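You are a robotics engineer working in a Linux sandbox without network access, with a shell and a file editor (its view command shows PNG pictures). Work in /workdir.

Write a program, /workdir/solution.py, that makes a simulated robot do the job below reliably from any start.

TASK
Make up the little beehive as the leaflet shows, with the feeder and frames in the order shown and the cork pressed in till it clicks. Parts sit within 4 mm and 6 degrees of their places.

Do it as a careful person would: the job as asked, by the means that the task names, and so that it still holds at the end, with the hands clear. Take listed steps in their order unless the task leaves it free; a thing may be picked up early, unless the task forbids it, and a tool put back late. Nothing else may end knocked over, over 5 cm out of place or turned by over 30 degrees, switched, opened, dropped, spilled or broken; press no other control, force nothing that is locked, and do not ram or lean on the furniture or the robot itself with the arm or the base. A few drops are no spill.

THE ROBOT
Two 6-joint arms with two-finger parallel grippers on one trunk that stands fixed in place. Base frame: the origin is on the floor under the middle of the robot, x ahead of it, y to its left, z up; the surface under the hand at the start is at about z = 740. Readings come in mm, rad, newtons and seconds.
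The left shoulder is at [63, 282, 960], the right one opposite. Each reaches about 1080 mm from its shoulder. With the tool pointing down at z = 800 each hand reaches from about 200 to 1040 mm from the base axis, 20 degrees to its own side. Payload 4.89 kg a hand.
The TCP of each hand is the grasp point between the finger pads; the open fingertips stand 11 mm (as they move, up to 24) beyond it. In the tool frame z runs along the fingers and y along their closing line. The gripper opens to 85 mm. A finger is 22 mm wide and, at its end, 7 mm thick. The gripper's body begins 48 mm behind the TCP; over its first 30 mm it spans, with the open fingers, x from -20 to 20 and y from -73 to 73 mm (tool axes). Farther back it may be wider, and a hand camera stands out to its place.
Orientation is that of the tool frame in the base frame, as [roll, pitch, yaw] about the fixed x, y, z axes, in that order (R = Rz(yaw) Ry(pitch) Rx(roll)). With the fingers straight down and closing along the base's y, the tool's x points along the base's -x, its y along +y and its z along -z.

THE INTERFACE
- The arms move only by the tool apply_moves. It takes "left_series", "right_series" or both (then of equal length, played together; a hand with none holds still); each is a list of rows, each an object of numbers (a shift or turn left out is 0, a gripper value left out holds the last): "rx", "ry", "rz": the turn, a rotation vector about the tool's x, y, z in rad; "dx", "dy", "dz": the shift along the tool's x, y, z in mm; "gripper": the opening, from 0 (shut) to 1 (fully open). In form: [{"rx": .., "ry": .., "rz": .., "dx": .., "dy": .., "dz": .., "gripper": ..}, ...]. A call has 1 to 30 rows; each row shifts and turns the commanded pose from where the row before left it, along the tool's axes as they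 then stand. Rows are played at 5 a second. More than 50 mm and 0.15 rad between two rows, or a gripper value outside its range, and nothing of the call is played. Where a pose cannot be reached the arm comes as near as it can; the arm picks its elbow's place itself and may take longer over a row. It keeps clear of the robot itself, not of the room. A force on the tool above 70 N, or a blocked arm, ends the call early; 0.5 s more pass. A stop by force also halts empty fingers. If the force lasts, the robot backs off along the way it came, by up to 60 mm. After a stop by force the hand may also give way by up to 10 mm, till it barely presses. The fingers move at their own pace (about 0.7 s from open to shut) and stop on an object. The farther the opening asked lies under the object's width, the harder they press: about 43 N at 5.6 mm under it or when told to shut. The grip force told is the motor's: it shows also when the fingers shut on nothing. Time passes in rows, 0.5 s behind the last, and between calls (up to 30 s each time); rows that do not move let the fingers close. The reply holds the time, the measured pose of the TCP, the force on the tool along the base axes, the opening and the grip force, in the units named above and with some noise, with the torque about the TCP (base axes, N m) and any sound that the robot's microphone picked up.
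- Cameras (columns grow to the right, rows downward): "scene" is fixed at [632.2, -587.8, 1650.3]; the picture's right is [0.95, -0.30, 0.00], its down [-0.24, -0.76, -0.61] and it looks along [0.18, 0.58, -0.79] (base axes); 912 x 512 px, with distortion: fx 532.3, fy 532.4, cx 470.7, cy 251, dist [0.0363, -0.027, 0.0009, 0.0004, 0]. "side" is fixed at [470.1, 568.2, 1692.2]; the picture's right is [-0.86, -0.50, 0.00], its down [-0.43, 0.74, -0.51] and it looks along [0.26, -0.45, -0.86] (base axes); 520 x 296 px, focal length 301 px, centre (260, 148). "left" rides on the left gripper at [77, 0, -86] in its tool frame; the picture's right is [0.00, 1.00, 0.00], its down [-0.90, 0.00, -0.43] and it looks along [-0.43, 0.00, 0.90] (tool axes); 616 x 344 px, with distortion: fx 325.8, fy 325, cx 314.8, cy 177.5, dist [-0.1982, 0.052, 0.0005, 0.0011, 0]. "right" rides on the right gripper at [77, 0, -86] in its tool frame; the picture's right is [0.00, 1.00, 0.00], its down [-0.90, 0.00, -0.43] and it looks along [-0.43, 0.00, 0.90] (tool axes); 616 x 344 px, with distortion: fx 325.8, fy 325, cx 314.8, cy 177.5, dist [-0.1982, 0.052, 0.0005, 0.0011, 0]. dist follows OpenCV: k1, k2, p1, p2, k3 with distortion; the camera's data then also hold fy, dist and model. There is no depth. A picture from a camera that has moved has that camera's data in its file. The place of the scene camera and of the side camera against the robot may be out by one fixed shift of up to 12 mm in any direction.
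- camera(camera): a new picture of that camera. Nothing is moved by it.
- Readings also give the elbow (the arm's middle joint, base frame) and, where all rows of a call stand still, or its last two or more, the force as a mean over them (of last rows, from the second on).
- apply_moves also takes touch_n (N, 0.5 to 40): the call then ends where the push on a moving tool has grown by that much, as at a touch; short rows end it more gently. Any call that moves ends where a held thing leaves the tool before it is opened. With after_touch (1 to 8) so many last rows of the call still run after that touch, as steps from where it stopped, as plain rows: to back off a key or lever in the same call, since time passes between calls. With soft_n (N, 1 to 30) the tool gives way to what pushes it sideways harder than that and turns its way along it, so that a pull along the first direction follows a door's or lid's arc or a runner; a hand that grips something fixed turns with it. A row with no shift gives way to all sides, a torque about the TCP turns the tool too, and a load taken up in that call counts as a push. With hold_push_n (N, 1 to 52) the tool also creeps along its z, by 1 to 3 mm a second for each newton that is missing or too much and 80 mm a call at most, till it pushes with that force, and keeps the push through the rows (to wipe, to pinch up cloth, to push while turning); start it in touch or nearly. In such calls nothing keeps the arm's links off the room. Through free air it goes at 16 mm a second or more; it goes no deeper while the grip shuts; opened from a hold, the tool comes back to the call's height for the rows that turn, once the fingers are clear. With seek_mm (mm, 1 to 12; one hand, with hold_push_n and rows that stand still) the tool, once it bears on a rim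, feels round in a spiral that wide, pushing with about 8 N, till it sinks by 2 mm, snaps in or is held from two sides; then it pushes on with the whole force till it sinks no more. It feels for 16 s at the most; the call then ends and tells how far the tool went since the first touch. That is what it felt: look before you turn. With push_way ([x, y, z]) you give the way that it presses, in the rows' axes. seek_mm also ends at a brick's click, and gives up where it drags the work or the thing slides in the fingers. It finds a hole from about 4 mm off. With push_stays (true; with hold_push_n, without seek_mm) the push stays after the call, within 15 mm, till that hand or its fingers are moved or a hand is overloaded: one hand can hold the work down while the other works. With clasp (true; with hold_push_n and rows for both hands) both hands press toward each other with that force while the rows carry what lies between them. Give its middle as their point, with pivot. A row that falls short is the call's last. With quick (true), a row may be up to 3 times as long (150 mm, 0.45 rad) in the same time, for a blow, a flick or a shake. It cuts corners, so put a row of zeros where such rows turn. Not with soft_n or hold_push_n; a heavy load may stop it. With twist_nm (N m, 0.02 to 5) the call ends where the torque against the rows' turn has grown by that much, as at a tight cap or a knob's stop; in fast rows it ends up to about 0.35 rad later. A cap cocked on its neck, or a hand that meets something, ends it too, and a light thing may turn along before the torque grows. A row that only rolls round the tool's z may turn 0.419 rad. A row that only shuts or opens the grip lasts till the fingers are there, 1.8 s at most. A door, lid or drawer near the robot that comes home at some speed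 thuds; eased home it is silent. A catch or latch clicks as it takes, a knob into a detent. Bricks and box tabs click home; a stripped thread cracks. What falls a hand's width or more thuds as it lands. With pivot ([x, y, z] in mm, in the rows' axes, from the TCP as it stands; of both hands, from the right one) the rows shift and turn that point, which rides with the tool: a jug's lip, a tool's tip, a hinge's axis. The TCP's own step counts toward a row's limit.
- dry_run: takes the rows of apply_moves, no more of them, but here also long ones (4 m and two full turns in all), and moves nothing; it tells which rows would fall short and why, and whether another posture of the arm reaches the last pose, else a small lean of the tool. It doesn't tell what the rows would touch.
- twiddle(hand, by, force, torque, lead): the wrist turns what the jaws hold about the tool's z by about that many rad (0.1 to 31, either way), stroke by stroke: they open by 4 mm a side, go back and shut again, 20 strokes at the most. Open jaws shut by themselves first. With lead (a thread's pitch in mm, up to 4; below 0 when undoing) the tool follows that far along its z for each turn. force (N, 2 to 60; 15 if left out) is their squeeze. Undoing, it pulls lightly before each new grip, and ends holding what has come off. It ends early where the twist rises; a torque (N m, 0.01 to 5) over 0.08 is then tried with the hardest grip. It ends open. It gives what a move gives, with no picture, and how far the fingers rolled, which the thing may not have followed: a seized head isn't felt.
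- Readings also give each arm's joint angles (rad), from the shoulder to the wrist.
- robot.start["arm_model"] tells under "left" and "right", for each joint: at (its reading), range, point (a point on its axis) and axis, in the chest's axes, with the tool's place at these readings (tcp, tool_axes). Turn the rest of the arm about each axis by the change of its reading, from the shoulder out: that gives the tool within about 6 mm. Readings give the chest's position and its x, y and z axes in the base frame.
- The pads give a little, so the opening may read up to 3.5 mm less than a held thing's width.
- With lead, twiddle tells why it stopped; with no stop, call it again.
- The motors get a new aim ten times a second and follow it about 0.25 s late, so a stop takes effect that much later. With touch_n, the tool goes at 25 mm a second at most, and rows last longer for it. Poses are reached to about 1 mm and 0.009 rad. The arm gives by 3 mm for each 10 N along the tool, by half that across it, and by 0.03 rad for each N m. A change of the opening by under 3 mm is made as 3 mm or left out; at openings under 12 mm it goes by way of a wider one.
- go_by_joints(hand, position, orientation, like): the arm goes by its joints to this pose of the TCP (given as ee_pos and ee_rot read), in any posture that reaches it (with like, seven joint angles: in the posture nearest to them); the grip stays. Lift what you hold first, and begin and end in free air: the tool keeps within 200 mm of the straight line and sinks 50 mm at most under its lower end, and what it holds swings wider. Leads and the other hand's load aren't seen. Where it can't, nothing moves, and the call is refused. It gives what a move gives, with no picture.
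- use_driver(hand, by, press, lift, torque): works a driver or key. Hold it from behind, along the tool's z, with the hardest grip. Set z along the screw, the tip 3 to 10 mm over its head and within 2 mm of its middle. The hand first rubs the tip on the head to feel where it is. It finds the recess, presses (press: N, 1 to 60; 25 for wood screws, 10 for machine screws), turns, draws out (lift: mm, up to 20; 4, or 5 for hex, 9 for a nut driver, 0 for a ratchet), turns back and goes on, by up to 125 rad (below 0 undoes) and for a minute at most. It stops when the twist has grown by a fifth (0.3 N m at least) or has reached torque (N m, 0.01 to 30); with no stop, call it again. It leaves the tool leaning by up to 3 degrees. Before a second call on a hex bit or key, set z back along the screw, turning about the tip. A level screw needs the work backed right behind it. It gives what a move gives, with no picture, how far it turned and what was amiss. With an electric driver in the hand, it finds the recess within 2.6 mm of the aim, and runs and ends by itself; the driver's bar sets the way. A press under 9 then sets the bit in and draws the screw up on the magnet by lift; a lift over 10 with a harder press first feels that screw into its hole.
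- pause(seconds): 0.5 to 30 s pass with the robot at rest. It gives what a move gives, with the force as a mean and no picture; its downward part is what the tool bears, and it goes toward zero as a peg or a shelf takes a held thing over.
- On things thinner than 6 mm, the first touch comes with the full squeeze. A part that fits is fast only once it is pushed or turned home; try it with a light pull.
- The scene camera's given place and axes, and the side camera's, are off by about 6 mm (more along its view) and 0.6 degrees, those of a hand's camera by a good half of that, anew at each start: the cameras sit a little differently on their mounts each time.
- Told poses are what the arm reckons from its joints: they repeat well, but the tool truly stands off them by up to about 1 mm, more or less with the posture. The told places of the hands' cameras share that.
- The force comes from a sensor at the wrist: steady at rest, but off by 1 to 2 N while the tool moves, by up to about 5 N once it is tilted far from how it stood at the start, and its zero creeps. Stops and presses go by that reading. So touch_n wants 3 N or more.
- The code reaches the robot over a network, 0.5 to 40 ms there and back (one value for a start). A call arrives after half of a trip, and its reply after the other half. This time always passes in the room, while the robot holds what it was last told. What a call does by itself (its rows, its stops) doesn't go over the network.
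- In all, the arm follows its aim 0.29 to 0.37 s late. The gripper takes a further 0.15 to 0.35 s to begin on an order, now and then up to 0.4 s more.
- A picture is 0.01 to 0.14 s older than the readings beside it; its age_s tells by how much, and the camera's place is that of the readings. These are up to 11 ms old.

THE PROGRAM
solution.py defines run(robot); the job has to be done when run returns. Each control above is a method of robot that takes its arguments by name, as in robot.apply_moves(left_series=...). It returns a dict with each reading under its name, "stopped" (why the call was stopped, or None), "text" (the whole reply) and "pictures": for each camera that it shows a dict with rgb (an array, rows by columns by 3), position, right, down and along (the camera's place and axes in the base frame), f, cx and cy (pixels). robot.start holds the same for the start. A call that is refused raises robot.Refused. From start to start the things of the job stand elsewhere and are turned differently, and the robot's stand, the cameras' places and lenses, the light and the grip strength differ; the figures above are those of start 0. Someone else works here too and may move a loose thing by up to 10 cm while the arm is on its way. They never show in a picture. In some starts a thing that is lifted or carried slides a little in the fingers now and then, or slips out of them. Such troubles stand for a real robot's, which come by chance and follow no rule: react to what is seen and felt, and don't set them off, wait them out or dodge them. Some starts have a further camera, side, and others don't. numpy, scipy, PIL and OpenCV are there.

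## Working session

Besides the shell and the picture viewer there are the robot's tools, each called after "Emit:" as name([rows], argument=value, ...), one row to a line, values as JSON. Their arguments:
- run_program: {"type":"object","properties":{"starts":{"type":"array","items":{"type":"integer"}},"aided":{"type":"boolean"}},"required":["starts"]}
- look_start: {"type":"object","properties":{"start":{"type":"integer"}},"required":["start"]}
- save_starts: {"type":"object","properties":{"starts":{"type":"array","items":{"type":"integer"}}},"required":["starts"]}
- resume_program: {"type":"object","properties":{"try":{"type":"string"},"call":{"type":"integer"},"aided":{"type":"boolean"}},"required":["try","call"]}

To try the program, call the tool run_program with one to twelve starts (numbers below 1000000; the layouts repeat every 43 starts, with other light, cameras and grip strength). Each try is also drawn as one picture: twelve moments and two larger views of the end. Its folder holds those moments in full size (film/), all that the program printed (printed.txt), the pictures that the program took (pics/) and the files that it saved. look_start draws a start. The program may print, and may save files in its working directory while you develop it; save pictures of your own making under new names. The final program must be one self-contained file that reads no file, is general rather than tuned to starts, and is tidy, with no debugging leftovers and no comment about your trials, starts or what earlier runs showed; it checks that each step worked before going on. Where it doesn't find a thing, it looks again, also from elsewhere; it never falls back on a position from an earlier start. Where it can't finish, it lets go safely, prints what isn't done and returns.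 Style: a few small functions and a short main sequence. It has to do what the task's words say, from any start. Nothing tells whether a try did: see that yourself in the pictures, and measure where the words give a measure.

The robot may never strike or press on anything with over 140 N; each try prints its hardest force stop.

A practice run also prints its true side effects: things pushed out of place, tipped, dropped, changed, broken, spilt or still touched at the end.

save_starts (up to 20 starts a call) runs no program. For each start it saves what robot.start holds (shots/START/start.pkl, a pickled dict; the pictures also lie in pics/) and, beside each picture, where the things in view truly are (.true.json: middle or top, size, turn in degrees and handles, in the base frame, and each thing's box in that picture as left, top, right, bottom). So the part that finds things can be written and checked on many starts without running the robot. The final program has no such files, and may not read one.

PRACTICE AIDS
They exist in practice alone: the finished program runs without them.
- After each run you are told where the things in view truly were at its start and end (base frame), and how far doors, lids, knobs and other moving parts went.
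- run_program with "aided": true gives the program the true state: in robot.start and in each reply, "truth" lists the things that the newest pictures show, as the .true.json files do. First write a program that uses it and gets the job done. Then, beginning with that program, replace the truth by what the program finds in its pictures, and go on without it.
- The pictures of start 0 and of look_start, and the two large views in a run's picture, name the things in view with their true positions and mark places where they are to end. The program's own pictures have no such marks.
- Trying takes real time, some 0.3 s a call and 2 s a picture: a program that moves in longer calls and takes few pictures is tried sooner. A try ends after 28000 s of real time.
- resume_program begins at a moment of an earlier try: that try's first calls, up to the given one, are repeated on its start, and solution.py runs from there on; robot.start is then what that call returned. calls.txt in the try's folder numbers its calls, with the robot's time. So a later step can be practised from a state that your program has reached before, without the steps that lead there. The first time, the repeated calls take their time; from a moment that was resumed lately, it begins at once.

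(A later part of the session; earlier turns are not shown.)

```bash
cd /workdir && cat src/j_job.py && cat build.py
```

```text
# ---------------------------------------------------------------- picking and placing

NUDGES = [(0, 0), (1.1, 0), (-1.1, 0), (2.2, 0), (-2.2, 0), (0, 1.5), (0, -1.5)]


def squared(part, tool):
    """The held part's pose if the pads have turned it square with their faces."""
    closing, pads = tool[:3, 1], pose(apply(tool @ PADS, (0, 0, 0)))
    axis = max((*part.pose[:3, :3].T, *-part.pose[:3, :3].T), key=lambda axis: axis @ closing)
    return pads @ swing(axis, closing) @ inv(pads) @ part.pose


def post(bench, hand, below):
    """Brings the other hand to where it sees the load and the point below it. Tells whether it got there.

    The bar is best seen from the side, and all else across a corner.
    """
    def awkward(bearing):
        turn = np.radians(bearing - heading(hand.load.pose[:3, 0]))
        return abs(np.cos(turn if hand.load.shape is BAR else 2 * turn)) + abs(abs(bearing) - 70) / 80

    partner, busy = bench.partner(hand), np.vstack([Posture(hand.name, hand.pose).links, hand.pose[:3, 3]])
    for distance, bearing in product((480, 580), sorted(np.arange(30, 101, 10) * SIDE[hand.name], key=awkward)):
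        T = view_pose((hand.load.middle + below) / 2, distance, bearing, 44)
        links = np.vstack([Posture(partner.name, T).links, T[:3, 3]])
        if room(partner.name, T, 85, bench.things) > 25 and norm(links[:, None] - busy, axis=2).min() > 200:
            partner.open(85)
            if partner.move([T]):
                return True
    return False


def study_load(bench, hand, posted=False):
    """Measures how the load lies in the fingers: as before, unless it has clearly slid or turned. Gives the views.

    The hand's own camera tells little of a slide along the fingers; the other hand's, if that is posted, does.
    """
    part, others = hand.load, bench.others(hand.load)
    views = [hand.look()] + [bench.partner(hand).look(hand) for _ in range(posted)]
    if hand.grasp.rough:
        other = best_fit(part, [part.pose, hand.pose @ inv(hand.grasp.hold), squared(part, hand.pose)], views, others, ASKEW, 30)
    else:
        other = best_fit(part, [shifted(part.pose, -d * UP) for d in (0, 10) if part.shape is not CORK], views, others, SLID, 30)
    score, T = likelier(best_fit(part, [part.pose], views, others, FIRM, 12), other, 0.06 if posted or hand.grasp.rough else 0.18)
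    if score > FOUND:
        part.pose, part.hold = T, inv(T) @ hand.pose
    return views


def approach(bench, hand, job):
    """Brings the hand to the job's part, and measures that twice on the way."""
    part, grasp, others = job.part, job.grasp, job.source.others
    hand.open(job.source.opening(hand.name, grasp)[0])
    down = hand.travel(part.pose @ grasp.hold @ BACK, bench.things, 0.8 * part.shape.radius)
    check(down, f"there was no way to the {part.name}")
    far = hand.look()
    check(refind(part, [far], others) < 8, f"the {part.name} had been moved")
    hand.creep([*down[1:-1], part.pose @ grasp.hold @ BACK])
    near = hand.look()
    check(refind(part, [near], others, 24) < 6, f"the {part.name} had been moved")
    if angle(part.pose[:3, 2], UP) % 90 > 1:
        part.pose = likelier((FOUND, part.pose), resting_fit(part, [part.pose], [far, near], others), 0)[1]
    hand.settle(part.pose @ grasp.hold @ BACK)
    hand.creep([part.pose @ grasp.hold])


def let_go(hand, width):
    hand.load.hold = hand.load = None
    hand.open(width)
    hand.move([hand.pose @ BACK], 10, touch_n=8)


def grip(bench, hand, job):
    """Takes hold of the job's part and lifts it clear, or else leaves it where it was."""
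    part, start, width = job.part, hand.pose, hand.opening
    hand.open(0)
    hand.load, hand.grasp, part.hold = part, copy(job.grasp), inv(part.pose) @ start
    hand.grasp.rough |= not upright(part.pose)
    if abs(hand.opening - job.grasp.width) > 6 or not hand.move([shifted(start, job.source.lift)], 10, touch_n=14):
        if hand.opening > 4:
            hand.move([start], 10, touch_n=8)
        let_go(hand, width)
        raise Stuck(f"the {part.name} did not come along")
    study_load(bench, hand)


def drag(hand, job):
    """Bears on the job's part with the shut fingertips and slides it over the table."""
    target = job.targets()[0].pose
    check(not hand.move([shifted(hand.pose, -10 * UP)], 2, touch_n=3), f"the {job.part.name} was not felt")
    hand.press(8, [shifted(hand.pose, target[:3, 3] - job.source.pose[:3, 3])])
    hand.move([shifted(hand.pose, 50 * UP)], 10)
    job.part.pose = target


def carry(bench, hand, sites):
    """Takes the load to above the first site that suits its hold, or else the planned one. Gives that site and the stops down."""
    for held, choice in zip((hand.held, hand.grasp), tee(sites)):
        for site in islice((site for site in choice if site.cost(hand.name, held) < np.inf), 12):
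            down = hand.travel(shifted(site.pose, site.lift) @ held.hold, bench.things)
            if down:
                return site, down
    raise Stuck(f"there was no way to set the {hand.load.name} down")


def touch_down(hand, T, height, touch=4):
    """Lowers the load from this height over its pose T till it bears on something."""
    with suppress(Stuck):
        hand.settle(shifted(T, height * UP) @ hand.load.hold)
        hand.move([shifted(T, -7 * UP) @ hand.load.hold], 2, touch_n=touch)
    check(hand.opening > 4, f"the {hand.load.name} slipped out")


def release(bench, hand, site):
    let_go(hand, site.opening(hand.name, hand.held)[0] or hand.grasp.openings[-1])
    bench.partner(hand).park(bench.things)


def set_aside(bench, hand, sites):
    """Sets the load on one of the sites and lets go."""
    part, (site, down) = hand.load, carry(bench, hand, sites)
    study_load(bench, hand, hand.grasp.rough and post(bench, hand, apply(site.pose, part.shape.middle)))
    hand.creep([*down[1:-1], shifted(site.pose, 18 * UP) @ part.hold])
    touch_down(hand, site.pose, 18)
    release(bench, hand, site)
    part.pose = site.pose


def watch(bench, hand, posted):
    """Measures the load and the hive under it, with the other hand's help if that is posted. Tells how far the hive has moved."""
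    views = study_load(bench, hand, posted)
    moved = refind(bench.hive, views, bench.others(bench.hive))
    if posted:
        align(bench.hive, hand.load, views, bench.things)
    return moved


def hover(bench, hand, step):
    """Brings the load to just above its place. Gives that site, its pose in the hive and whether the other hand watches."""
    part, hive = hand.load, bench.hive
    for _ in range(3):
        bench.partner(hand).park(bench.others(part))
        sites = [Site(part.shape, T, bench.others(part)) for T in step.goals(hive)]
        site, down = carry(bench, hand, sorted(sites, key=lambda site: site.cost(hand.name, hand.held)))
        place, posted = inv(hive.pose) @ site.pose, part.shape is not CORK and post(bench, hand, hive.middle)
        if watch(bench, hand, posted) < 12:
            stops = (shifted(hive.pose @ place, lift) @ part.hold for lift in (site.lift, (step.entry + 7) * UP))
            hand.creep([*down[1:-1], *stops])
            return site, place, posted
    raise Stuck("the hive kept moving")


def seat(bench, hand, step):
    """Sets the load into its place in the hive and lets go. The cork's cone needs a push to centre it."""
    def rise():
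        return np.abs(apply(part.pose - hive.pose @ place, part.shape.corners))[:, 2].max()

    part, hive = hand.load, bench.hive
    site, place, posted = hover(bench, hand, step)
    for nudge in NUDGES:
        check(watch(bench, hand, posted) < 12, "the hive moved")
        along = nudge[::-1] if part.shape in FRAMES else nudge
        touch_down(hand, hive.pose @ place @ pose((*along, 0)), step.entry + 4, 14 if part.shape is CORK else 4)
        if rise() > 2:
            watch(bench, hand, posted)
        if rise() < 6.5:
            release(bench, hand, site)
            return
        above = hive.pose @ shifted(place, (step.entry + 7) * UP)
        hand.creep([shifted(hand.pose, (step.entry + 4) * UP), above @ part.hold], 14)
        posted = posted or post(bench, hand, hive.middle)
    raise Stuck(f"the {part.name} did not go in")


def press_home(bench, hand, cork):
    """Presses on the cork with the shut fingertips till it has clicked."""
    top = apply(cork.pose, (0, 0, CORK.high[2]))
    T = shifted(hand.pose, top - apply(hand.pose, (0, 0, fingertip(0))))
    check(hand.go(shifted(T, 25 * UP), bench.things), "there was no way to the cork")
    hand.open(0)
    hand.move([shifted(T, -4 * UP)], 3, touch_n=4)
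    for force in (20, 36, 52):
        hand.press(force, wait=10)
        if bench.clicks > bench.earlier_clicks:
            break
    hand.move([shifted(T, 60 * UP)], 10)
    check(bench.clicks, "the cork did not click")


def verify(bench, hand, step, part):
    """Looks from several sides. Tells whether the part sits in its place."""
    hive, others = bench.hive, bench.others(part)
    if part.shape in LIDS:
        views = bench.circle(hive.middle + 20 * UP, 460, (-80, 0, 80))
    else:
        views = [view for turn in (-45, 45) for view in hand.view(part.middle, 220 + 1.2 * part.shape.radius, turn, bench.things)]
    refind(hive, views, bench.others(hive))
    part.pose = step.nearest(hive, part)
    score, T = likelier(best_fit(part, [part.pose], views, others, SNUG), stance_fit(part, views, others), 0.1)
    check(score > 0.45, f"the {part.name} was not seen in its place")
    part.pose = T
    align(hive, part, views, bench.things)
    return step.holds(hive, part)


def put_down(bench, hand):
    """Sets the load on a spare place, in any stance that its hold allows; failing that, right where it is."""
    part, others = hand.load, bench.others(hand.load)
    hand.grasp, lift = Grasp(part.hold, round(hand.opening), 7, 0, True), headway(part.shape, part.pose, others)
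    with suppress(Stuck):
        bench.partner(hand).park(others)
        hand.creep([shifted(hand.pose, 20 * UP if lift is None else lift)], 14)
        sites = (site for stance in stances(part.shape) for site in spare_sites(part.shape, stance, bench.area, others)[:600:5])
        set_aside(bench, hand, sites)
    if hand.load and hand.opening > 4:
        hand.move([shifted(hand.pose, (TABLE - 20 - lowest(part.shape, part.pose)) * UP)], 10, touch_n=4)


def recover(bench):
    """Puts down what a hand still holds and brings both hands clear."""
    for hand in bench.hands.values():
        if hand.load and hand.opening > 4:
            put_down(bench, hand)
        if hand.load:
            let_go(hand, min(85, hand.opening + 14))
    for hand in bench.hands.values():
        hand.park(bench.things)


# ---------------------------------------------------------------- the job

def finish(bench, hand, step, part):
    """Counts a part that has been put in to the hive, if it sits well."""
    if part.shape is CORK:
        press_home(bench, hand, part)
    if not verify(bench, hand, step, part):
        return False
    bench.loose.remove(part)
    bench.hive.add(part)
    return True


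def choose_job(bench, step, parts):
    bulk, scene = Thing("", BULK, bench.hive.pose), (bench.things, bench.loose, bench.area)
    job = (step.shape is BODY and early_job(bulk, *scene)
           or cheapest(next_job(part, step.goals(bench.hive), *scene) for part in parts))
    check(job, f"there was no way to take the {step.name}")
    return job


def carry_out(bench, hand, step, job):
    """Does the job. A lid that sits nearly right is only shifted by its measured miss."""
    part, miss = job.part, step.miss(bench.hive, job.part)
    correction = inv(part.pose) @ step.nearest(bench.hive, part)
    approach(bench, hand, job)
    if not job.grasp.width:
        drag(hand, job)
    elif job.final and part.shape in LIDS and miss < 6:
        site, part.trued = Site(part.shape, part.pose @ correction, job.source.others), True
        grip(bench, hand, job)
        set_aside(bench, hand, [site])
    else:
        grip(bench, hand, job)
        seat(bench, hand, step) if job.final else set_aside(bench, hand, job.targets())
    check(job.final or bench.inspect(part)[0] > SURE, f"the {part.name} did not stay as it was put")


def advance(bench, step):
    """Moves one part toward the step. Tells whether the step is then done."""
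    parts = [part for part in bench.loose if part.shape is step.shape]
    for part in parts:
        if step.holds(bench.hive, part):
            bench.handled = part
            return finish(bench, bench.take(min(SIDE, key=lambda name: norm(part.middle - arm_base(name)))), step, part)
    job = choose_job(bench, step, parts)
    hand, part = bench.take(job.hand), job.part
    bench.handled, bench.earlier_clicks = part, bench.clicks
    part.failed.append((job.hand, job.grasp))
    carry_out(bench, hand, step, job)
    part.failed.pop()
    return job.final and finish(bench, hand, step, part)


def do_step(bench, step):
    """Works at the step till it is done, and looks the table over anew after each trouble."""
    trouble = "too many tries"
    for _ in range(16):
        try:
            if not bench.known:
                bench.survey()
            if advance(bench, step):
                return
        except Stuck as stuck:
            trouble, bench.known = stuck, False
            recover(bench)
    raise Stuck(trouble)


def run(robot):
    bench, left = Bench(robot), list(STEPS)
    try:
        while left:
            do_step(bench, left[0])
            del left[0]
    except (Stuck, robot.Refused) as trouble:
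        print(f"Not done: {', '.join(step.name for step in left)} ({trouble}).")
    with suppress(Stuck):
        recover(bench)
import sys,glob
fs=sorted(glob.glob('/workdir/src/[a-y]_*.py'))+[f'/workdir/src/z_{a}.py' for a in sys.argv[1:]]
open('/workdir/solution.py','w').write(''.join(open(f).read() for f in fs))
```

```bash
cd /workdir && cat t46.py && cat src/h_hand.py && cat src/z_debug.py && cat src/z_drop.py
```

```text
from rv import *
D=runviews('031_start131')
for n,reach in ((40,14),(58,14),(59,24),(77,14),(95,14)):
    T=mkthings(D[n]); b=[t for t in T if t.name=='entrance bar'][0]; oth=[t for t in T if t is not b]; v=mkview(D[n])
    print(n,len(v.edges(b,oth)),best_fit(b,[b.pose],[v],oth,SNUG,reach)[0],end=' ')
    try: print(refind(b,[v],oth,reach),b.middle.round(1),agreement(b,[v],oth))
    except Stuck as e: print(e)
rng=np.random.default_rng(1); worst=np.zeros(2)
for k in range(300):
    A,B=(tool_pose(rng.uniform((400,-300,800),(900,500,1200)),rng.uniform(0,360),apply(pose(ry=rng.uniform(0,125),rz=rng.uniform(0,360)),-UP)) for _ in 'ab')
    P=[A,*between('left',A,B,32,rng.uniform(-100,100,3)*(k%2))]; x=np.array([untwist(inv(S)@T) for S,T in zip(P,P[1:])]); assert abs(P[-1]-B).max()<1e-6
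    worst=np.maximum(worst,[norm(x[:,:3],axis=1).max(),norm(x[:,3:],axis=1).max()])
print(worst)


# ---------------------------------------------------------------- the hands

class Stuck(Exception):
    """A step did not work out."""


def check(worked, trouble):
    if not worked:
        raise Stuck(trouble)


class Hand:
    """One arm with its gripper, its camera and the part that it holds."""

    def __init__(self, robot, name):
        self.robot, self.name, self.reply = robot, name, robot.start
        self.lens, self.heard, self.rest = Lens(MOUNT), [], rest_pose(name)
        self.load = self.grasp = None

    @property
    def pose(self):
        return pose(self.reply[f"{self.name}_ee_pos"], *np.degrees(self.reply[f"{self.name}_ee_rot"]))

    @property
    def opening(self):
        return self.reply[f"{self.name}_opening"]

    @property
    def held(self):
        """The grasp as the load now lies in it."""
        return self.grasp.at(self.load.hold)

    def play(self, rows, **options):
        """Plays the rows. Tells whether they all ran."""
        try:
            self.reply = self.robot.apply_moves(**{f"{self.name}_series": rows}, **options)
        except self.robot.Refused as refusal:
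            raise Stuck(refusal) from refusal
        self.heard.append(self.reply.get("heard") or "")
        if self.load:
            self.load.pose = self.pose @ inv(self.load.hold)
        return not self.reply["stopped"]

    def reaches(self, rows):
        return "fall short" not in self.robot.dry_run(**{f"{self.name}_series": rows})["text"]

    def move(self, stops, step=32, **options):
        """Moves through the stops; unless it feels its way, only while no row falls short. Tells whether all rows ran."""
        poses = [self.pose, *through(self.name, [self.pose, *stops], step, self.load)]
        rows = [dict(zip(("dx", "dy", "dz", "rx", "ry", "rz"), untwist(inv(A) @ B).tolist()))
                for A, B in zip(poses, poses[1:])] + [{}, {}]
        calls = (rows[first:first + 30] for first in range(0, len(rows), 30))
        return all((options or self.reaches(call)) and self.play(call, **options) for call in calls)

    def off(self, T):
        return norm(self.pose[:3, 3] - T[:3, 3])

    def creep(self, stops, touch=5):
        """Moves slowly through the stops, where nothing is to be touched."""
        check(self.move(stops, 10, touch_n=touch), "something was in the way")
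        check(self.off(stops[-1]) < 6, "the arm fell short")

    def settle(self, T):
        for _ in range(3):
            if self.off(T) > 0.4 or norm(untwist(inv(self.pose) @ T)[3:]) > 0.004:
                self.creep([T])
        check(self.off(T) < 2, "the arm fell short")

    def open(self, width):
        self.play([{"gripper": width / 85}])

    def press(self, force, stops=(), wait=0):
        """Bears down with this force, while it moves through the stops or waits for so many rows."""
        options = {"hold_push_n": force, "push_way": (-self.pose[2, :3]).tolist()}
        return self.move(stops, 4, **options) if stops else self.play([{}] * wait, **options)

    def look(self, past=None):
        """A picture, without this hand's fingers and without the hand that it looks past."""
        view = View(self.robot.camera(camera=self.name)["pictures"][self.name], self.lens, self.pose, self.opening)
        if past:
            view.mask(apply(past.pose, solid) for solid in gripper(round(past.opening)).solids["black"])
        return view

    def travel(self, T, things, above=0):
        """Goes over the things till it is above T. Gives the stops that lead down to T, or None if it has no way."""
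        way = route(self.name, self.pose, T, self.opening, [t for t in things if t is not self.load], self.load, above)
        if way:
            check(self.move(way[0], 24 if self.load else 32), "the arm was stopped on its way")
        return way and [way[0][-1], *way[1]]

    def go(self, T, things):
        down = self.travel(T, things)
        if down and self.off(T) > 3:
            self.creep(down[1:] or [T])
        return bool(down)

    def park(self, things):
        """Goes to the resting place; where no way is known, it first feels its way up, if need be toward its own side."""
        with suppress(Stuck):
            if self.off(self.rest) < 10 or things and self.go(self.rest, things):
                return
        for aside in (0, 0.5, 1):
            if (rise := self.rest[2, 3] - self.pose[2, 3]) > 30:
                stops = climb(self.name, self.pose, rise, 0)[1:]
                self.move([shifted(T, (0, aside * SIDE[self.name] * (T - self.pose)[2, 3], 0)) for T in stops], 10, touch_n=20)
        check(self.pose[2, 3] > self.rest[2, 3] - 60 and self.move([self.rest]), f"the {self.name} hand could not get clear")

    def view(self, target, distance, turn, things):
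        """A picture of the target from about this angle round it, if there is a way to take one."""
        ahead = heading(target - arm_base(self.name))
        for slant, share in product((36, 46, 24), (1, 0.5, 0)):
            T = view_pose(target, distance, ahead + share * turn, slant)
            if room(self.name, T, self.opening, things) > 20 and self.go(T, things):
                return [self.look()]
        return []


# ================================================================ DEBUG TAIL
import pickle, time, traceback
_L = open("log.txt", "w", buffering=1); _S = {"n": 0, "calls": 0, "truth": None, "t": 0, "views": [], "seen": {}, "t0": time.time()}
np.set_printoptions(suppress=True, linewidth=200)
def log(*a): print(f"[{_S['calls']} {_S['t']:.0f}s {time.time()-_S['t0']:.0f}r]", *a, file=_L)
def tw(T):
    x = untwist(T); return np.r_[x[:3], np.degrees(x[3:])].round(1)
_NAMES = {FLOOR: 'hive floor', BODY: 'hive body', CROWN: 'crown board', ROOF: 'hive roof', BAR: 'entrance bar', CORK: 'cork stopper', HONEY: 'honey frame', BROOD: 'brood frame', FEEDER: 'frame feeder', HOLDER: 'frame holder', LEAFLET: 'leaflet'}
_C = {FLOOR: (0, -16.75, 26), BODY: (0, 0, 57.5), CROWN: (0, 0, 11.5), ROOF: (0, 0, 42), BAR: (0, 0, 8), CORK: (0, 0, 13.3), HONEY: (0, 0, -48.5), BROOD: (0, 0, -48.5), FEEDER: (0, 0, -47.5), HOLDER: (0, 0, 53.5), LEAFLET: (0, 96, 132)}
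def terr(th, T=None):
    T = th.pose if T is None else T
    if T is None: return "none"
    sh = th.shape if th.shape in _C else FLOOR; c = apply(T, _C[sh])
    ts = [t for t in _S["truth"] or [] if _NAMES[sh] in t["name"] and "centre" in t]
    if not ts: return f"at{c.round()} y{heading(T[:3,0]):.0f} t{angle(T[:3,2],UP):.0f}"
    t = min(ts, key=lambda t: norm(c - t["centre"]))
    return f"err{(c - t['centre']).round(1)} y{(heading(T[:3,0]) - t['yaw'] + 90) % 180 - 90:.1f} t{angle(T[:3,2],UP):.1f}/{t['tilt']}"
class _Robot:
    def __init__(s, r): s.r = r; s.start = r.start; s.Refused = r.Refused
    def __getattr__(s, k):
        def f(**kw):
            r = getattr(s.r, k)(**kw); _S["calls"] += 1; _S["t"] = r.get("t", _S["t"])
            if k == "camera":
                _S["truth"] = [t for t in _S["truth"] or [] if (_S.get("lastk") == "camera" or _S.get("keep", False))] + (r.get("truth") or [])
            elif k == "dry_run":
                if "fall short" in r["text"]: log("  DRY", r["text"][:200])
                return r
            else:
                h = "left" if "left_series" in kw else "right"
                if r["stopped"] or r.get("heard"): log("  stop" if r["stopped"] else "  ", h, (r["stopped"] or "").replace("the force on the tool changed by as much as was asked; the commanded pose now lies on the row's line, as far along as the tool got", "touch").replace("stopped in ", "").replace(f"({h} hand)", "")[:150], "HEARD " + str(r["heard"]) if r.get("heard") else "", r[h + "_ee_pos"], r[h + "_ft_force"], r[h + "_opening"])
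            _S["lastk"] = k
            for n in {t["name"] for t in r.get("truth") or []}:
                ts = [t for t in r["truth"] if t["name"] == n]
                if len(ts) == (2 if n[:5] in ("honey", "brood") else 1): _S["seen"][n] = ts
            return r
        return f
_vinit = View.__init__
def _vi(s, picture, lens, tool, opening):
    _vinit(s, picture, lens, tool, opening); s.n = _S["n"]; _S["n"] += 1
    b = _S["bench"]
    _S["views"].append(dict(n=s.n, call=_S["calls"], pic={**picture, "rgb": cv2.imencode(".jpg", picture["rgb"], [1, 96])[1]}, hand=[h for h in SIDE if b.hands[h].lens is lens][0], tool=tool, opening=opening, truth=_S["truth"],
        lens=(lens.mount, lens.cast, lens.doubt), table=lens.table, things=[(t.name, t.pose, t.hold) for t in b.things], built=list(_S.setdefault("built", []))))
View.__init__ = _vi
def _wrap(owner, name, after=None, before=None):
    f = getattr(owner, name) if owner else globals()[name]
    def g(*a, **k):
        if before: before(*a, **k)
        r = f(*a, **k)
        try: after and after(r, *a, **k)
        except Exception as e: log('hook', name, e)
        return r
    setattr(owner, name, g) if owner else globals().__setitem__(name, g)
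_wrap(Bench, "__init__", lambda r, b, robot: _S.__setitem__("bench", b))
_wrap(Hive, "add", lambda r, h, p: (_S["built"].append((p.name, h.seats[p.shape])), log("ADDED", p.name, tw(h.seats[p.shape]))))
for _n in ("best_fit", "resting_fit", "stance_fit"): _wrap(None, _n, lambda r, th, *a, **k: _S.__setitem__("score", r[0]))
_wrap(None, "spot", lambda r, th, *a: log(" spot", th.name, round(r[0], 2), terr(th, r[1]) if r[1] is not None else None))
_wrap(Bench, "survey", lambda r, b: (_S.__setitem__("keep", False), log("surveyed", [(t.name, terr(t)) for t in b.things[:2]], [tw(h.lens.mount) for h in b.hands.values()])), lambda b: (_S.update(keep=True, truth=[]), log("SURVEY")))
_wrap(None, "refind", lambda r, th, v, *a: log(" refind", th.name, [x.n for x in v], round(_S["score"], 2), "moved", round(r, 1), terr(th)))
_wrap(None, "study_load", lambda r, b, h, *a: log(" load", [x.n for x in r], round(_S["score"], 2), "d", tw(inv(h.load.hold) @ _S["hold"]), terr(h.load), "w", h.opening), lambda b, h, *a: _S.__setitem__("hold", h.load.hold))
_wrap(None, "approach", None, lambda b, h, j: log("PICK", j.part.name, h.name, "final" if j.final else "aside" if j.grasp.width else "drag", "rough" * j.grasp.rough, "cost", round(j.cost, 1), "lean", round(angle((j.part.pose @ j.grasp.hold)[:3, 2], -UP)), "hold", tw(j.grasp.hold), "lift", j.source.lift.round()))
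_wrap(None, "touch_down", lambda r, h, T, *a: log(" down", tw(inv(T) @ h.load.pose)))
_wrap(None, "verify", lambda r, b, h, s, p: log("VERIFY", p.name, r, round(_S["score"], 2), min((tw(inv(g) @ p.pose) for g in s.goals(b.hive)), key=lambda x: abs(x[5])), terr(p)))
_wrap(None, "align", lambda r, h, p, *a: log(" align", (h.middle - _S["hm"]).round(1), terr(h)), lambda h, *a: _S.__setitem__("hm", h.middle))
_wrap(None, "post", lambda r, b, h, *a: log(" post", r, b.partner(h).pose[:3, 3].round()))
_wrap(Bench, "inspect", lambda r, b, p: log(" inspect", p.name, [v.n for v in r[1]], round(r[0], 2), terr(p), "up", p.pose[2, :3].round(2)))
_wrap(Bench, "hunt", lambda r, b, p, *a: log(" hunted", p.name, p.middle.round(), terr(p)), lambda b, p, *a: log("HUNT", p.name, p.middle.round(), "views from", _S["n"]))
_wrap(None, "carry", lambda r, b, h, *a: log(" site", apply(r[0].pose, r[0].shape.middle).round(), "up", r[0].pose[2, :3].round(1)))
def _stuck(s, m): pickle.dump(_S["views"], open("views.pkl", "wb")); _stuck2(s, m)
def _stuck2(s, m): Exception.__init__(s, m); log("STUCK", m, "score", round(_S.get("score", 0), 2), "in", [f.name for f in traceback.extract_stack()[-9:-2] if f.name not in ("g", "check")][-4:]); _S.setdefault("stucks", []).append(str(m)); assert len(_S["stucks"]) < _S.get("most", 12), "ABORT"
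Stuck.__init__ = _stuck
def verdict(rows):
    "rows: (name, x, y, z, yaw); offsets of each part from its place in the floor's frame"
    _, fx, fy, fz, fa = [r for r in rows if "floor" in r[0]][0]; c, s = np.cos(np.radians(fa)), np.sin(np.radians(fa)); out = []
    places = dict(bar=[(0, -75.5, 772)], body=[(0, 0, 837)], feeder=[(-76, 0, 844)], brood=[(0, 0, 843), (38, 0, 843)], honey=[(-38, 0, 843), (76, 0, 843)], crown=[(0, 0, 906)], cork=[(0, 0, 919)], roof=[(0, 0, 929)])
    for k, P in places.items():
        got = sorted(((x - fx) * c + (y - fy) * s, -(x - fx) * s + (y - fy) * c - 16.75, z, a) for n, x, y, z, a in rows if k in n)
        assert len(got) == len(P), k
        out += [(k, np.linalg.norm(np.subtract(g[:3], p)), 0 if k == "cork" else abs((g[3] - fa + 90) % 180 - 90), g[2] - p[2]) for g, p in zip(got, P)]
    good = all(d <= 4 and a <= 6 and abs(z) < 1.1 for k, d, a, z in out); w = max(out, key=lambda o: o[1])
    return ("GOOD" if good else "BAD") + f" worst {w[0]} {w[1]:.1f} mm, turn {max(o[2] for o in out):.0f}"
_run = run
def run(robot):
    try: _run(_Robot(robot))
    except Exception: log(traceback.format_exc()); print(traceback.format_exc()[-(30 if "ABORT" in traceback.format_exc() else 500):])
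    finally:
        pickle.dump(_S["views"], open("views.pkl", "wb")); log("END")
        try: print(verdict([(t["name"], *t["centre"], t["yaw"]) for ts in _S["seen"].values() for t in ts]))
        except Exception: pass
        print("built", len(_S.get("built", [])), "views", _S["n"], "stucks", len(_S.get("stucks", [])), [s[-22:] for s in _S.get("stucks", [])[:5]])


# injected slip-outs: the first carry of each chosen part ends with the fingers opening
_S["most"] = 45; _rng = np.random.default_rng(); _dropped = []
_move = Hand.move
def _mv(s, stops, step=32, **o):
    if s.load and step == 24 and s.load not in _dropped and s.load.name in _DROP:
        _dropped.append(s.load)
        poses = [s.pose, *through(s.name, [s.pose, *stops], step, s.load)]
        rows = [dict(zip(("dx", "dy", "dz", "rx", "ry", "rz"), untwist(inv(A) @ B).tolist())) for A, B in zip(poses, poses[1:])]
        k = int(_rng.integers(min(2, len(rows) - 1), len(rows))); rows = rows[:k + 1]
        rows[max(0, k - 2)]["gripper"] = min(1, (s.opening + 10) / 85)
        [s.play((rows + [{}] * 2)[i:i + 30]) for i in range(0, len(rows) + 2, 30)]; log("INJECT", s.load.name, k, len(poses), s.load.middle.round())
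        s.move([shifted(s.pose, 12 * UP)], 10); s.play([{"gripper": 0}], touch_n=5) if 0 else None
        s.load.hold = s.load = None
        return False
    return _move(s, stops, step, **o)
Hand.move = _mv
_DROP = [s.name for s in STEPS]
_do = do_step
def do_step(bench, step):
    n = len(_S.get("stucks", [])); _S["most"] = n + 7
    try: _do(bench, step)
    except (Stuck, AssertionError) as e:
        log("GAVE UP", step.name, e); print("gave up", step.name); _S["most"] = 999; recover(bench)
        if step.shape in (BODY, CROWN): raise AssertionError("ABORT")
```

```bash
cd /workdir && cat src/a_geo.py src/b_parts.py src/c_steps.py src/d_arm.py
```

```text
"""Builds the little beehive of the leaflet, part by part, guided by the two hand cameras.

Every part is a small solid model. It is found by matching that model's edges and colours in
the pictures, taken by a grasp that is checked for reach and room, looked at in the hand, set
down by touch and then checked in its place. Lengths are in mm, angles in degrees, and poses
are 4 x 4 matrices in the base frame.
"""
from contextlib import suppress
from copy import copy
from functools import cached_property, lru_cache, partial
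from itertools import islice, product, tee
from typing import Callable, NamedTuple

import cv2
import numpy as np
from numpy.linalg import inv, norm
from scipy.spatial import ConvexHull
from scipy.spatial.transform import Rotation

TABLE = 740.0
UP = np.array([0.0, 0.0, 1.0])


# ---------------------------------------------------------------- poses and solids

def pose(p=(0, 0, 0), rx=0, ry=0, rz=0):
    T = np.eye(4)
    T[:3, :3] = Rotation.from_euler("xyz", [rx, ry, rz], degrees=True).as_matrix()
    T[:3, 3] = p
    return T


def twist(x):
    """The pose of a shift and a rotation vector (rad)."""
    T = np.eye(4)
    T[:3, :3] = cv2.Rodrigues(np.array(x[3:], float))[0]
    T[:3, 3] = x[:3]
    return T


def untwist(T):
    return np.r_[T[:3, 3], Rotation.from_matrix(T[:3, :3]).as_rotvec()]


def apply(T, points):
    return np.asarray(points, float) @ T[:3, :3].T + T[:3, 3]


def shifted(T, step):
    return twist(np.r_[step, 0, 0, 0]) @ T


def unit(v):
    return v / (norm(v, axis=-1, keepdims=True) + 1e-12)


def angle(a, b):
    return np.degrees(np.arccos(np.clip(a @ b, -1, 1)))


def upright(T):
    return angle(T[:3, 2], UP) < 10


def heading(v):
    return np.degrees(np.arctan2(v[1], v[0]))


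def swing(a, b):
    """The least turn that takes the direction a to b."""
    return twist(np.r_[0, 0, 0, unit(np.cross(a, b)) * np.radians(angle(a, b))])


def span(s):
    return (-s, s) if np.isscalar(s) else s


def box(x, y, z):
    return np.array(list(product(span(x), span(y), span(z))), float)


def disc(radius, z, sides=24):
    turns = (np.arange(sides) + 0.5) * 2 * np.pi / sides
    return np.array([(radius * np.cos(a), radius * np.sin(a), h) for a in turns for h in z])


def ring(inner, outer, z):
    rims = [disc(radius, z).reshape(24, 2, 3) for radius in (inner, outer)]
    return [np.vstack([*rims[0][[k - 2, k]], *rims[1][[k - 2, k - 1, k]]]) for k in range(0, 24, 2)]


def along_x(x, outline):
    return np.array([(end, y, z) for end in span(x) for y, z in outline], float)


def along_y(y, outline):
    return along_x(y, outline)[:, [1, 0, 2]]


def mirror(axis, *solids):
    return [*solids, *(s * np.where(np.arange(3) == axis, -1, 1) for s in solids)]


def hull_edges(corners, hull):
    """Points along a convex solid's edges, each with its direction and its two face normals."""
    for i, neighbours in enumerate(hull.neighbors):
        for j in neighbours[neighbours > i]:
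            n, m = hull.equations[[i, j], :3]
            if n @ m < 0.999:
                a, b = corners[np.intersect1d(hull.simplices[i], hull.simplices[j])]
                count = int(norm(b - a) / 4) + 1
                for t in (np.arange(count) + 0.5) / count:
                    yield a + (b - a) * t, unit(b - a), n, m


def hull_skin(corners, hull):
    """Points spread over a convex solid's faces, each with its normal."""
    for (a, b, c), plane in zip(corners[hull.simplices], hull.equations):
        for k in range(int(norm(np.cross(b - a, c - a)) / 130) + 1):
            s, t = (0.33 + 0.7549 * k) % 1, (0.33 + 0.5698 * k) % 1
            s, t = (s, t) if s + t < 1 else (1 - s, 1 - t)
            yield a + s * (b - a) + t * (c - a), plane[:3]


class Shape:
    """A union of convex solids, given as lists of corner arrays under their colours."""

    def __init__(self, **solids):
        self.solids = solids
        planes, edges, skin, colours = [], [], [], []
        for colour, group in solids.items():
            for corners in group:
                hull = ConvexHull(corners)
                planes.append(np.unique(hull.equations.round(4), axis=0))
                edges += hull_edges(corners, hull)
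                skin += hull_skin(corners, hull)
                colours += [colour] * (len(skin) - len(colours))
        self.first = np.cumsum([0] + [len(p) for p in planes[:-1]])
        self.planes = np.vstack(planes)
        edges, skin = np.array(edges), np.array(skin)
        p, _, n, m = edges.transpose(1, 0, 2)
        outer = np.ones(len(edges), bool)
        for a, b in ((n, m), (m, n)):
            past = unit(b - a * np.sum(a * b, 1, keepdims=True))
            outer &= (self.distance(p + 0.4 * a) > 0.2) & (self.distance(p + 0.4 * past - 0.1 * a) > 0)
        bare = self.distance(skin[:, 0] + 0.4 * skin[:, 1]) > 0.2
        self.edges, self.skin, self.colours = edges[outer], skin[bare], np.array(colours)[bare]
        every = [corners for group in solids.values() for corners in group]
        self.points = np.vstack([self.edges[:, 0], self.skin[::3, 0], *(corners.mean(0) for corners in every)])
        self.corners = np.vstack(every)
        self.low, self.high = self.corners.min(0), self.corners.max(0)
        self.middle = (self.low + self.high) / 2
        self.radius = norm(self.corners - self.middle, axis=1).max()

    def distance(self, points):
        """How far at least each point lies outside the shape; negative inside."""
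        heights = self.planes[:, :3] @ points.T + self.planes[:, 3:]
        return np.maximum.reduceat(heights, self.first).min(0)

    def nearest(self, points, most):
        """The least distance of the points, if it is under the given one."""
        points = points[(np.maximum(self.low - points, points - self.high) < max(most, 0)).all(1)]
        return self.distance(points).min(initial=most)

    def hides(self, eye, points):
        """Which of the points the shape hides from the eye."""
        rates = self.planes[:, :3] @ (points - eye).T
        hits = -(self.planes[:, :3] @ eye + self.planes[:, 3])[:, None] / np.where(rates == 0, 1e-9, rates)
        enter = np.maximum.reduceat(np.where(rates < 0, hits, 0), self.first)
        leave = np.minimum.reduceat(np.where(rates >= 0, hits, 9), self.first)
        mm = 1 / norm(points - eye, axis=1)
        return ((enter < leave - 0.3 * mm) & (enter < 1 - mm)).any(0)

    def seen_edges(self, eye):
        p, _, n, m = self.edges.transpose(1, 0, 2)
        a, b = np.sum(n * (eye - p), 1) > 0, np.sum(m * (eye - p), 1) > 0
        edges = self.edges[(a != b) | (a & b & (np.sum(n * m, 1) < 0.8))]
        return edges[~self.hides(eye, edges[:, 0])]

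    def seen_skin(self, eye, up):
        """The points of the upper faces that the eye sees, and their colours."""
        points, normals = self.skin.transpose(1, 0, 2)
        facing = np.flatnonzero((np.sum(normals * unit(eye - points), 1) > 0.3) & (normals @ up > 0.5))
        facing = facing[::len(facing) // 300 + 1]
        seen = facing[~self.hides(eye, points[facing])]
        return points[seen], self.colours[seen]


# ---------------------------------------------------------------- the parts
# The hive's x runs along its long side and its entrance faces -y. A frame's origin is the
# middle of its top; that of every other part is the middle of its underside.

def guide(d, foot):
    """The outlines of a flared corner guide that stands d from the floor's middle."""
    return ([(d, foot), (d + 2, foot), (d + 2, 42), (d, 42)],
            [(d, 42), (d + 2, 42), (d + 5.8, 52), (d + 4, 52)])


def teeth(pitch, y, foot, half, top):
    outline = [(-half, foot), (half, foot), (half, foot + 4.5), (half - 3, top), (3 - half, top), (-half, foot + 4.5)]
    return mirror(1, *(along_y(y, outline) + (pitch * k, 0, 0) for k in np.arange(-2.5, 3)))


def frame(wood, comb):
    return Shape(**{wood: [box(10, 74, (-10, 0))], comb: [box(9, 60, (-96, -10))]})


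FLOOR = Shape(
    pine=[box(117, (-122, 82), (13, 24)), box(103, (68, 82), (24, 40)),
          *mirror(0, box((103, 117), 82, (24, 40)), box((91, 103), (-67, -60), (24, 34)),
                  box((101, 117), (-122, 82), (0, 13)))],
    steel=mirror(0, *mirror(1, *(along_y((60, 82), o) for o in guide(118, 15)),
                            *(along_x((104, 118), o) for o in guide(83, 24)))))
BAR = Shape(red=[box(102, 7, (6, 15.5)), *mirror(0, box((25, 102), 7, (0, 6)))])
BODY = Shape(
    green=[*mirror(0, box((103, 117), 82, (0, 115))),
           *mirror(1, box(103, (68, 82), (0, 102)), box(103, (75, 82), (102, 115)))],
    steel=teeth(38, (68, 75), 102, 7.5, 111))
FEEDER = Shape(white=[box(10, 74, (-10, 0)), box(11, 57.5, (-94.5, -26)), *mirror(1, box(10, (53, 57.5), (-26, -10)))])
BROOD, HONEY = frame("brown", "brood"), frame("yellow", "honey")
FRAMES = FEEDER, BROOD, HONEY
CROWN = Shape(pine=[box(117, 82, (0, 6)), *ring(12.6, 22, (6, 23)), *mirror(0, box((105, 117), 82, (6, 20))),
                    *mirror(1, box(105, (70, 82), (6, 20)))])
CORK = Shape(cork=[np.vstack([disc(9.5, [0]), disc(11.8, (3, 12.3))]), np.vstack([disc(15.9, (12.3, 25)), disc(13.8, [26.5])])])
ROOF = Shape(
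    grey=[*mirror(0, along_x((122, 128), [(-93.5, 0), (93.5, 0), (93.5, 34.5), (0, 64), (-93.5, 34.5)])),
          *mirror(1, box(122, (87.5, 93.5), (0, 34.5)), along_x(134, [(0, 64), (0, 68), (100, 36.5), (100, 32.5)]))],
    green=[box(134, 9, (64, 83))])
LIDS = CROWN, ROOF
HOLDER = Shape(pine=[*mirror(0, box((116, 128), 82, (0, 98))), *mirror(1, box(116, (66, 82), (80, 98)), box(116, (70, 82), (2, 19.5))),
                     *teeth(44, (65, 76), 98, 10.2, 106.5)])
BULK = Shape(green=[box(120, 85, (0, 177))])
LEAFLET = Shape(white=[along_x(210, [(0, 0), (188, 264), (193, 260), (193, 0)])])


# ---------------------------------------------------------------- the leaflet's steps

class Step(NamedTuple):
    """A part and its place on an earlier part; -x is left as seen from the entrance. From the entry height on, it fits closely."""
    name: str
    shape: Shape
    base: Shape
    place: tuple
    entry: float

    def goals(self, hive):
        return [hive.pose @ hive.seats[self.base] @ pose(self.place, rz=turn)
                for turn in range(0, 360, 30 if self.shape is CORK else 180)]

    def nearest(self, hive, part):
        return min(self.goals(hive), key=lambda goal: norm(goal - part.pose))

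    def miss(self, hive, part):
        return misfit(self.shape, part.pose, self.nearest(hive, part))

    def holds(self, hive, part):
        """Whether the part sits well. No guides centre a lid, so that is trued up once unless it is nearly exact."""
        return self.miss(hive, part) < (1.8 if self.shape in LIDS and not part.trued else 2.8)


STEPS = [Step("entrance bar", BAR, FLOOR, (0, -76.2, 24), 16),
         Step("body", BODY, FLOOR, (0, 0, 40), 13),
         Step("feeder", FEEDER, BODY, (-76, 0, 112), 13),
         Step("brood frame", BROOD, BODY, (0, 0, 112), 13),
         Step("brood frame", BROOD, BODY, (38, 0, 112), 13),
         Step("honey frame", HONEY, BODY, (-38, 0, 112), 13),
         Step("honey frame", HONEY, BODY, (76, 0, 112), 13),
         Step("crown board", CROWN, BODY, (0, 0, 115), 4),
         Step("cork", CORK, CROWN, (0, 0, 11), 12),
         Step("roof", ROOF, BODY, (0, 0, 107), 46)]


# ---------------------------------------------------------------- the arms

SIDE = {"left": 1, "right": -1}
DOWN = pose(ry=180)
PADS = pose((0, 0, 15))
CAMERA, SIGHT = np.array([77.0, 0.0, -86.0]), np.array([-0.24, 0, 0.97])
UPPER_ARM, FOREARM = 425.0, 392.0


def arm_base(hand):
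    return np.array([60.0, 420.0 * SIDE[hand], 960.0])


def fingertip(opening):
    """How far the fingertips stand beyond the TCP."""
    return np.sqrt(57.15 ** 2 - (opening / 2 - 5.2) ** 2) - 32.7


@lru_cache(maxsize=None)
def gripper(opening):
    h, tip = opening / 2, fingertip(opening)
    knee = -70 - 0.2 * opening
    links = [(h + 2, tip - 38), (h + 16, tip - 38), (h + 32, tip - 46), (69, knee + 3), (66, knee - 8), (6, -80)]
    return Shape(black=[
        *mirror(1, box(11, (h, h + 7.5), (tip - 38, tip)), box(7.5, (h + 7.5, h + 14), (tip - 38, tip - 6.5)),
                along_x(18, links)),
        box(20, 40, (-100, -48)), disc(39, (-170, -98), 8), box((-56, -30), 18, (-122, -82)),
        box((38, 99), 17, (-126, -88))])


class Posture:
    """The arm's stand for a tool pose: its spare reach, wrist roll and link places."""

    def __init__(self, hand, T):
        base, z = arm_base(hand), T[:3, 2]
        hub = T[:3, 3] - 242 * z
        away = hub - base
        self.bearing = heading(away) + SIDE[hand] * np.degrees(np.arcsin(min(1, 134 / norm(away[:2]))))
        self.ahead = np.array([np.cos(np.radians(self.bearing)), np.sin(np.radians(self.bearing)), 0])
        across = np.array([-self.ahead[1], self.ahead[0], 0])
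        out = unit(np.cross(z, across))
        wrist = hub - 100 * out
        end = wrist + 134 * SIDE[hand] * across
        stretch = norm(end - base)
        self.spare = UPPER_ARM + FOREARM - stretch
        self.roll = heading([-T[:3, 0] @ out, T[:3, 1] @ out])
        clear_of_itself = stretch > 230 and SIDE[hand] * self.bearing > -54 and -0.9 < SIDE[hand] * z @ across < 0.68
        self.fine = self.spare > 4 and abs(self.roll) < 169 and clear_of_itself
        self.strain = max(0, abs(self.roll) - 140) / 15 + max(0, abs(z @ across) - 0.7) * 15
        line = (end - base) / stretch
        along = min(UPPER_ARM, (stretch ** 2 + UPPER_ARM ** 2 - FOREARM ** 2) / (2 * stretch))
        elbow = base + along * line + np.sqrt(UPPER_ARM ** 2 - along ** 2) * np.cross(line, across)
        self.links = np.vstack([np.linspace(hub + 60 * z, hub - 25 * z, 3), np.linspace(hub, wrist - 25 * out, 4),
                                np.linspace(wrist, end, 4), np.linspace(end, elbow, 10)])


def tool_pose(p, yaw, z=-UP):
    return shifted(swing(-UP, z) @ pose(rz=yaw) @ DOWN, p)


def rest_pose(hand):
    return tool_pose((380, 540 * SIDE[hand], 1120), 0)


def view_pose(target, distance, bearing, slant):
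    """The tool pose from which the hand's camera sees the target, clear of the fingers."""
    line, T = apply(pose(ry=-slant, rz=bearing), -UP), tool_pose((0, 0, 0), bearing)
    T = swing(apply(T, unit(SIGHT)), line) @ T
    return shifted(T, target - distance * line - apply(T, CAMERA))


def tool_yaw(hand, T):
    """The tool's yaw, in the turn that the wrist's roll allows."""
    posture = Posture(hand, T)
    near = posture.bearing - posture.roll
    yaw = heading((inv(swing(-UP, T[:3, 2])) @ T @ DOWN)[:2, 0])
    return near + (yaw - near + 180) % 360 - 180


def between(hand, A, B, step=32, about=(0, 0, 0)):
    """The poses that lead smoothly from A to B, one a row. The tool's point about goes straight."""
    a, b, p, q = tool_yaw(hand, A), tool_yaw(hand, B), apply(A, about), apply(B, about)
    s, u = (untwist(swing(-UP, T[:3, 2])) for T in (A, B))
    turn = abs(b - a) + np.degrees(norm(u - s))
    count = int(max((norm(q - p) + np.radians(turn) * norm(about)) / step, turn / min(5.5, step / 3))) + 1
    shares = np.arange(1, count + 1) / count
    shares -= 0.4 * np.sin(2 * np.pi * shares) / (2 * np.pi)
    return [tool_pose(p + t * (q - p), a + t * (b - a), apply(twist(s + t * (u - s)), -UP)) @ pose(np.negative(about))
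            for t in shares]


def through(hand, stops, step=32, load=None):
    about = apply(inv(load.hold), load.shape.middle) if load else (0, 0, 0)
    return [T for A, B in zip(stops, stops[1:]) for T in between(hand, A, B, step, about)]
```

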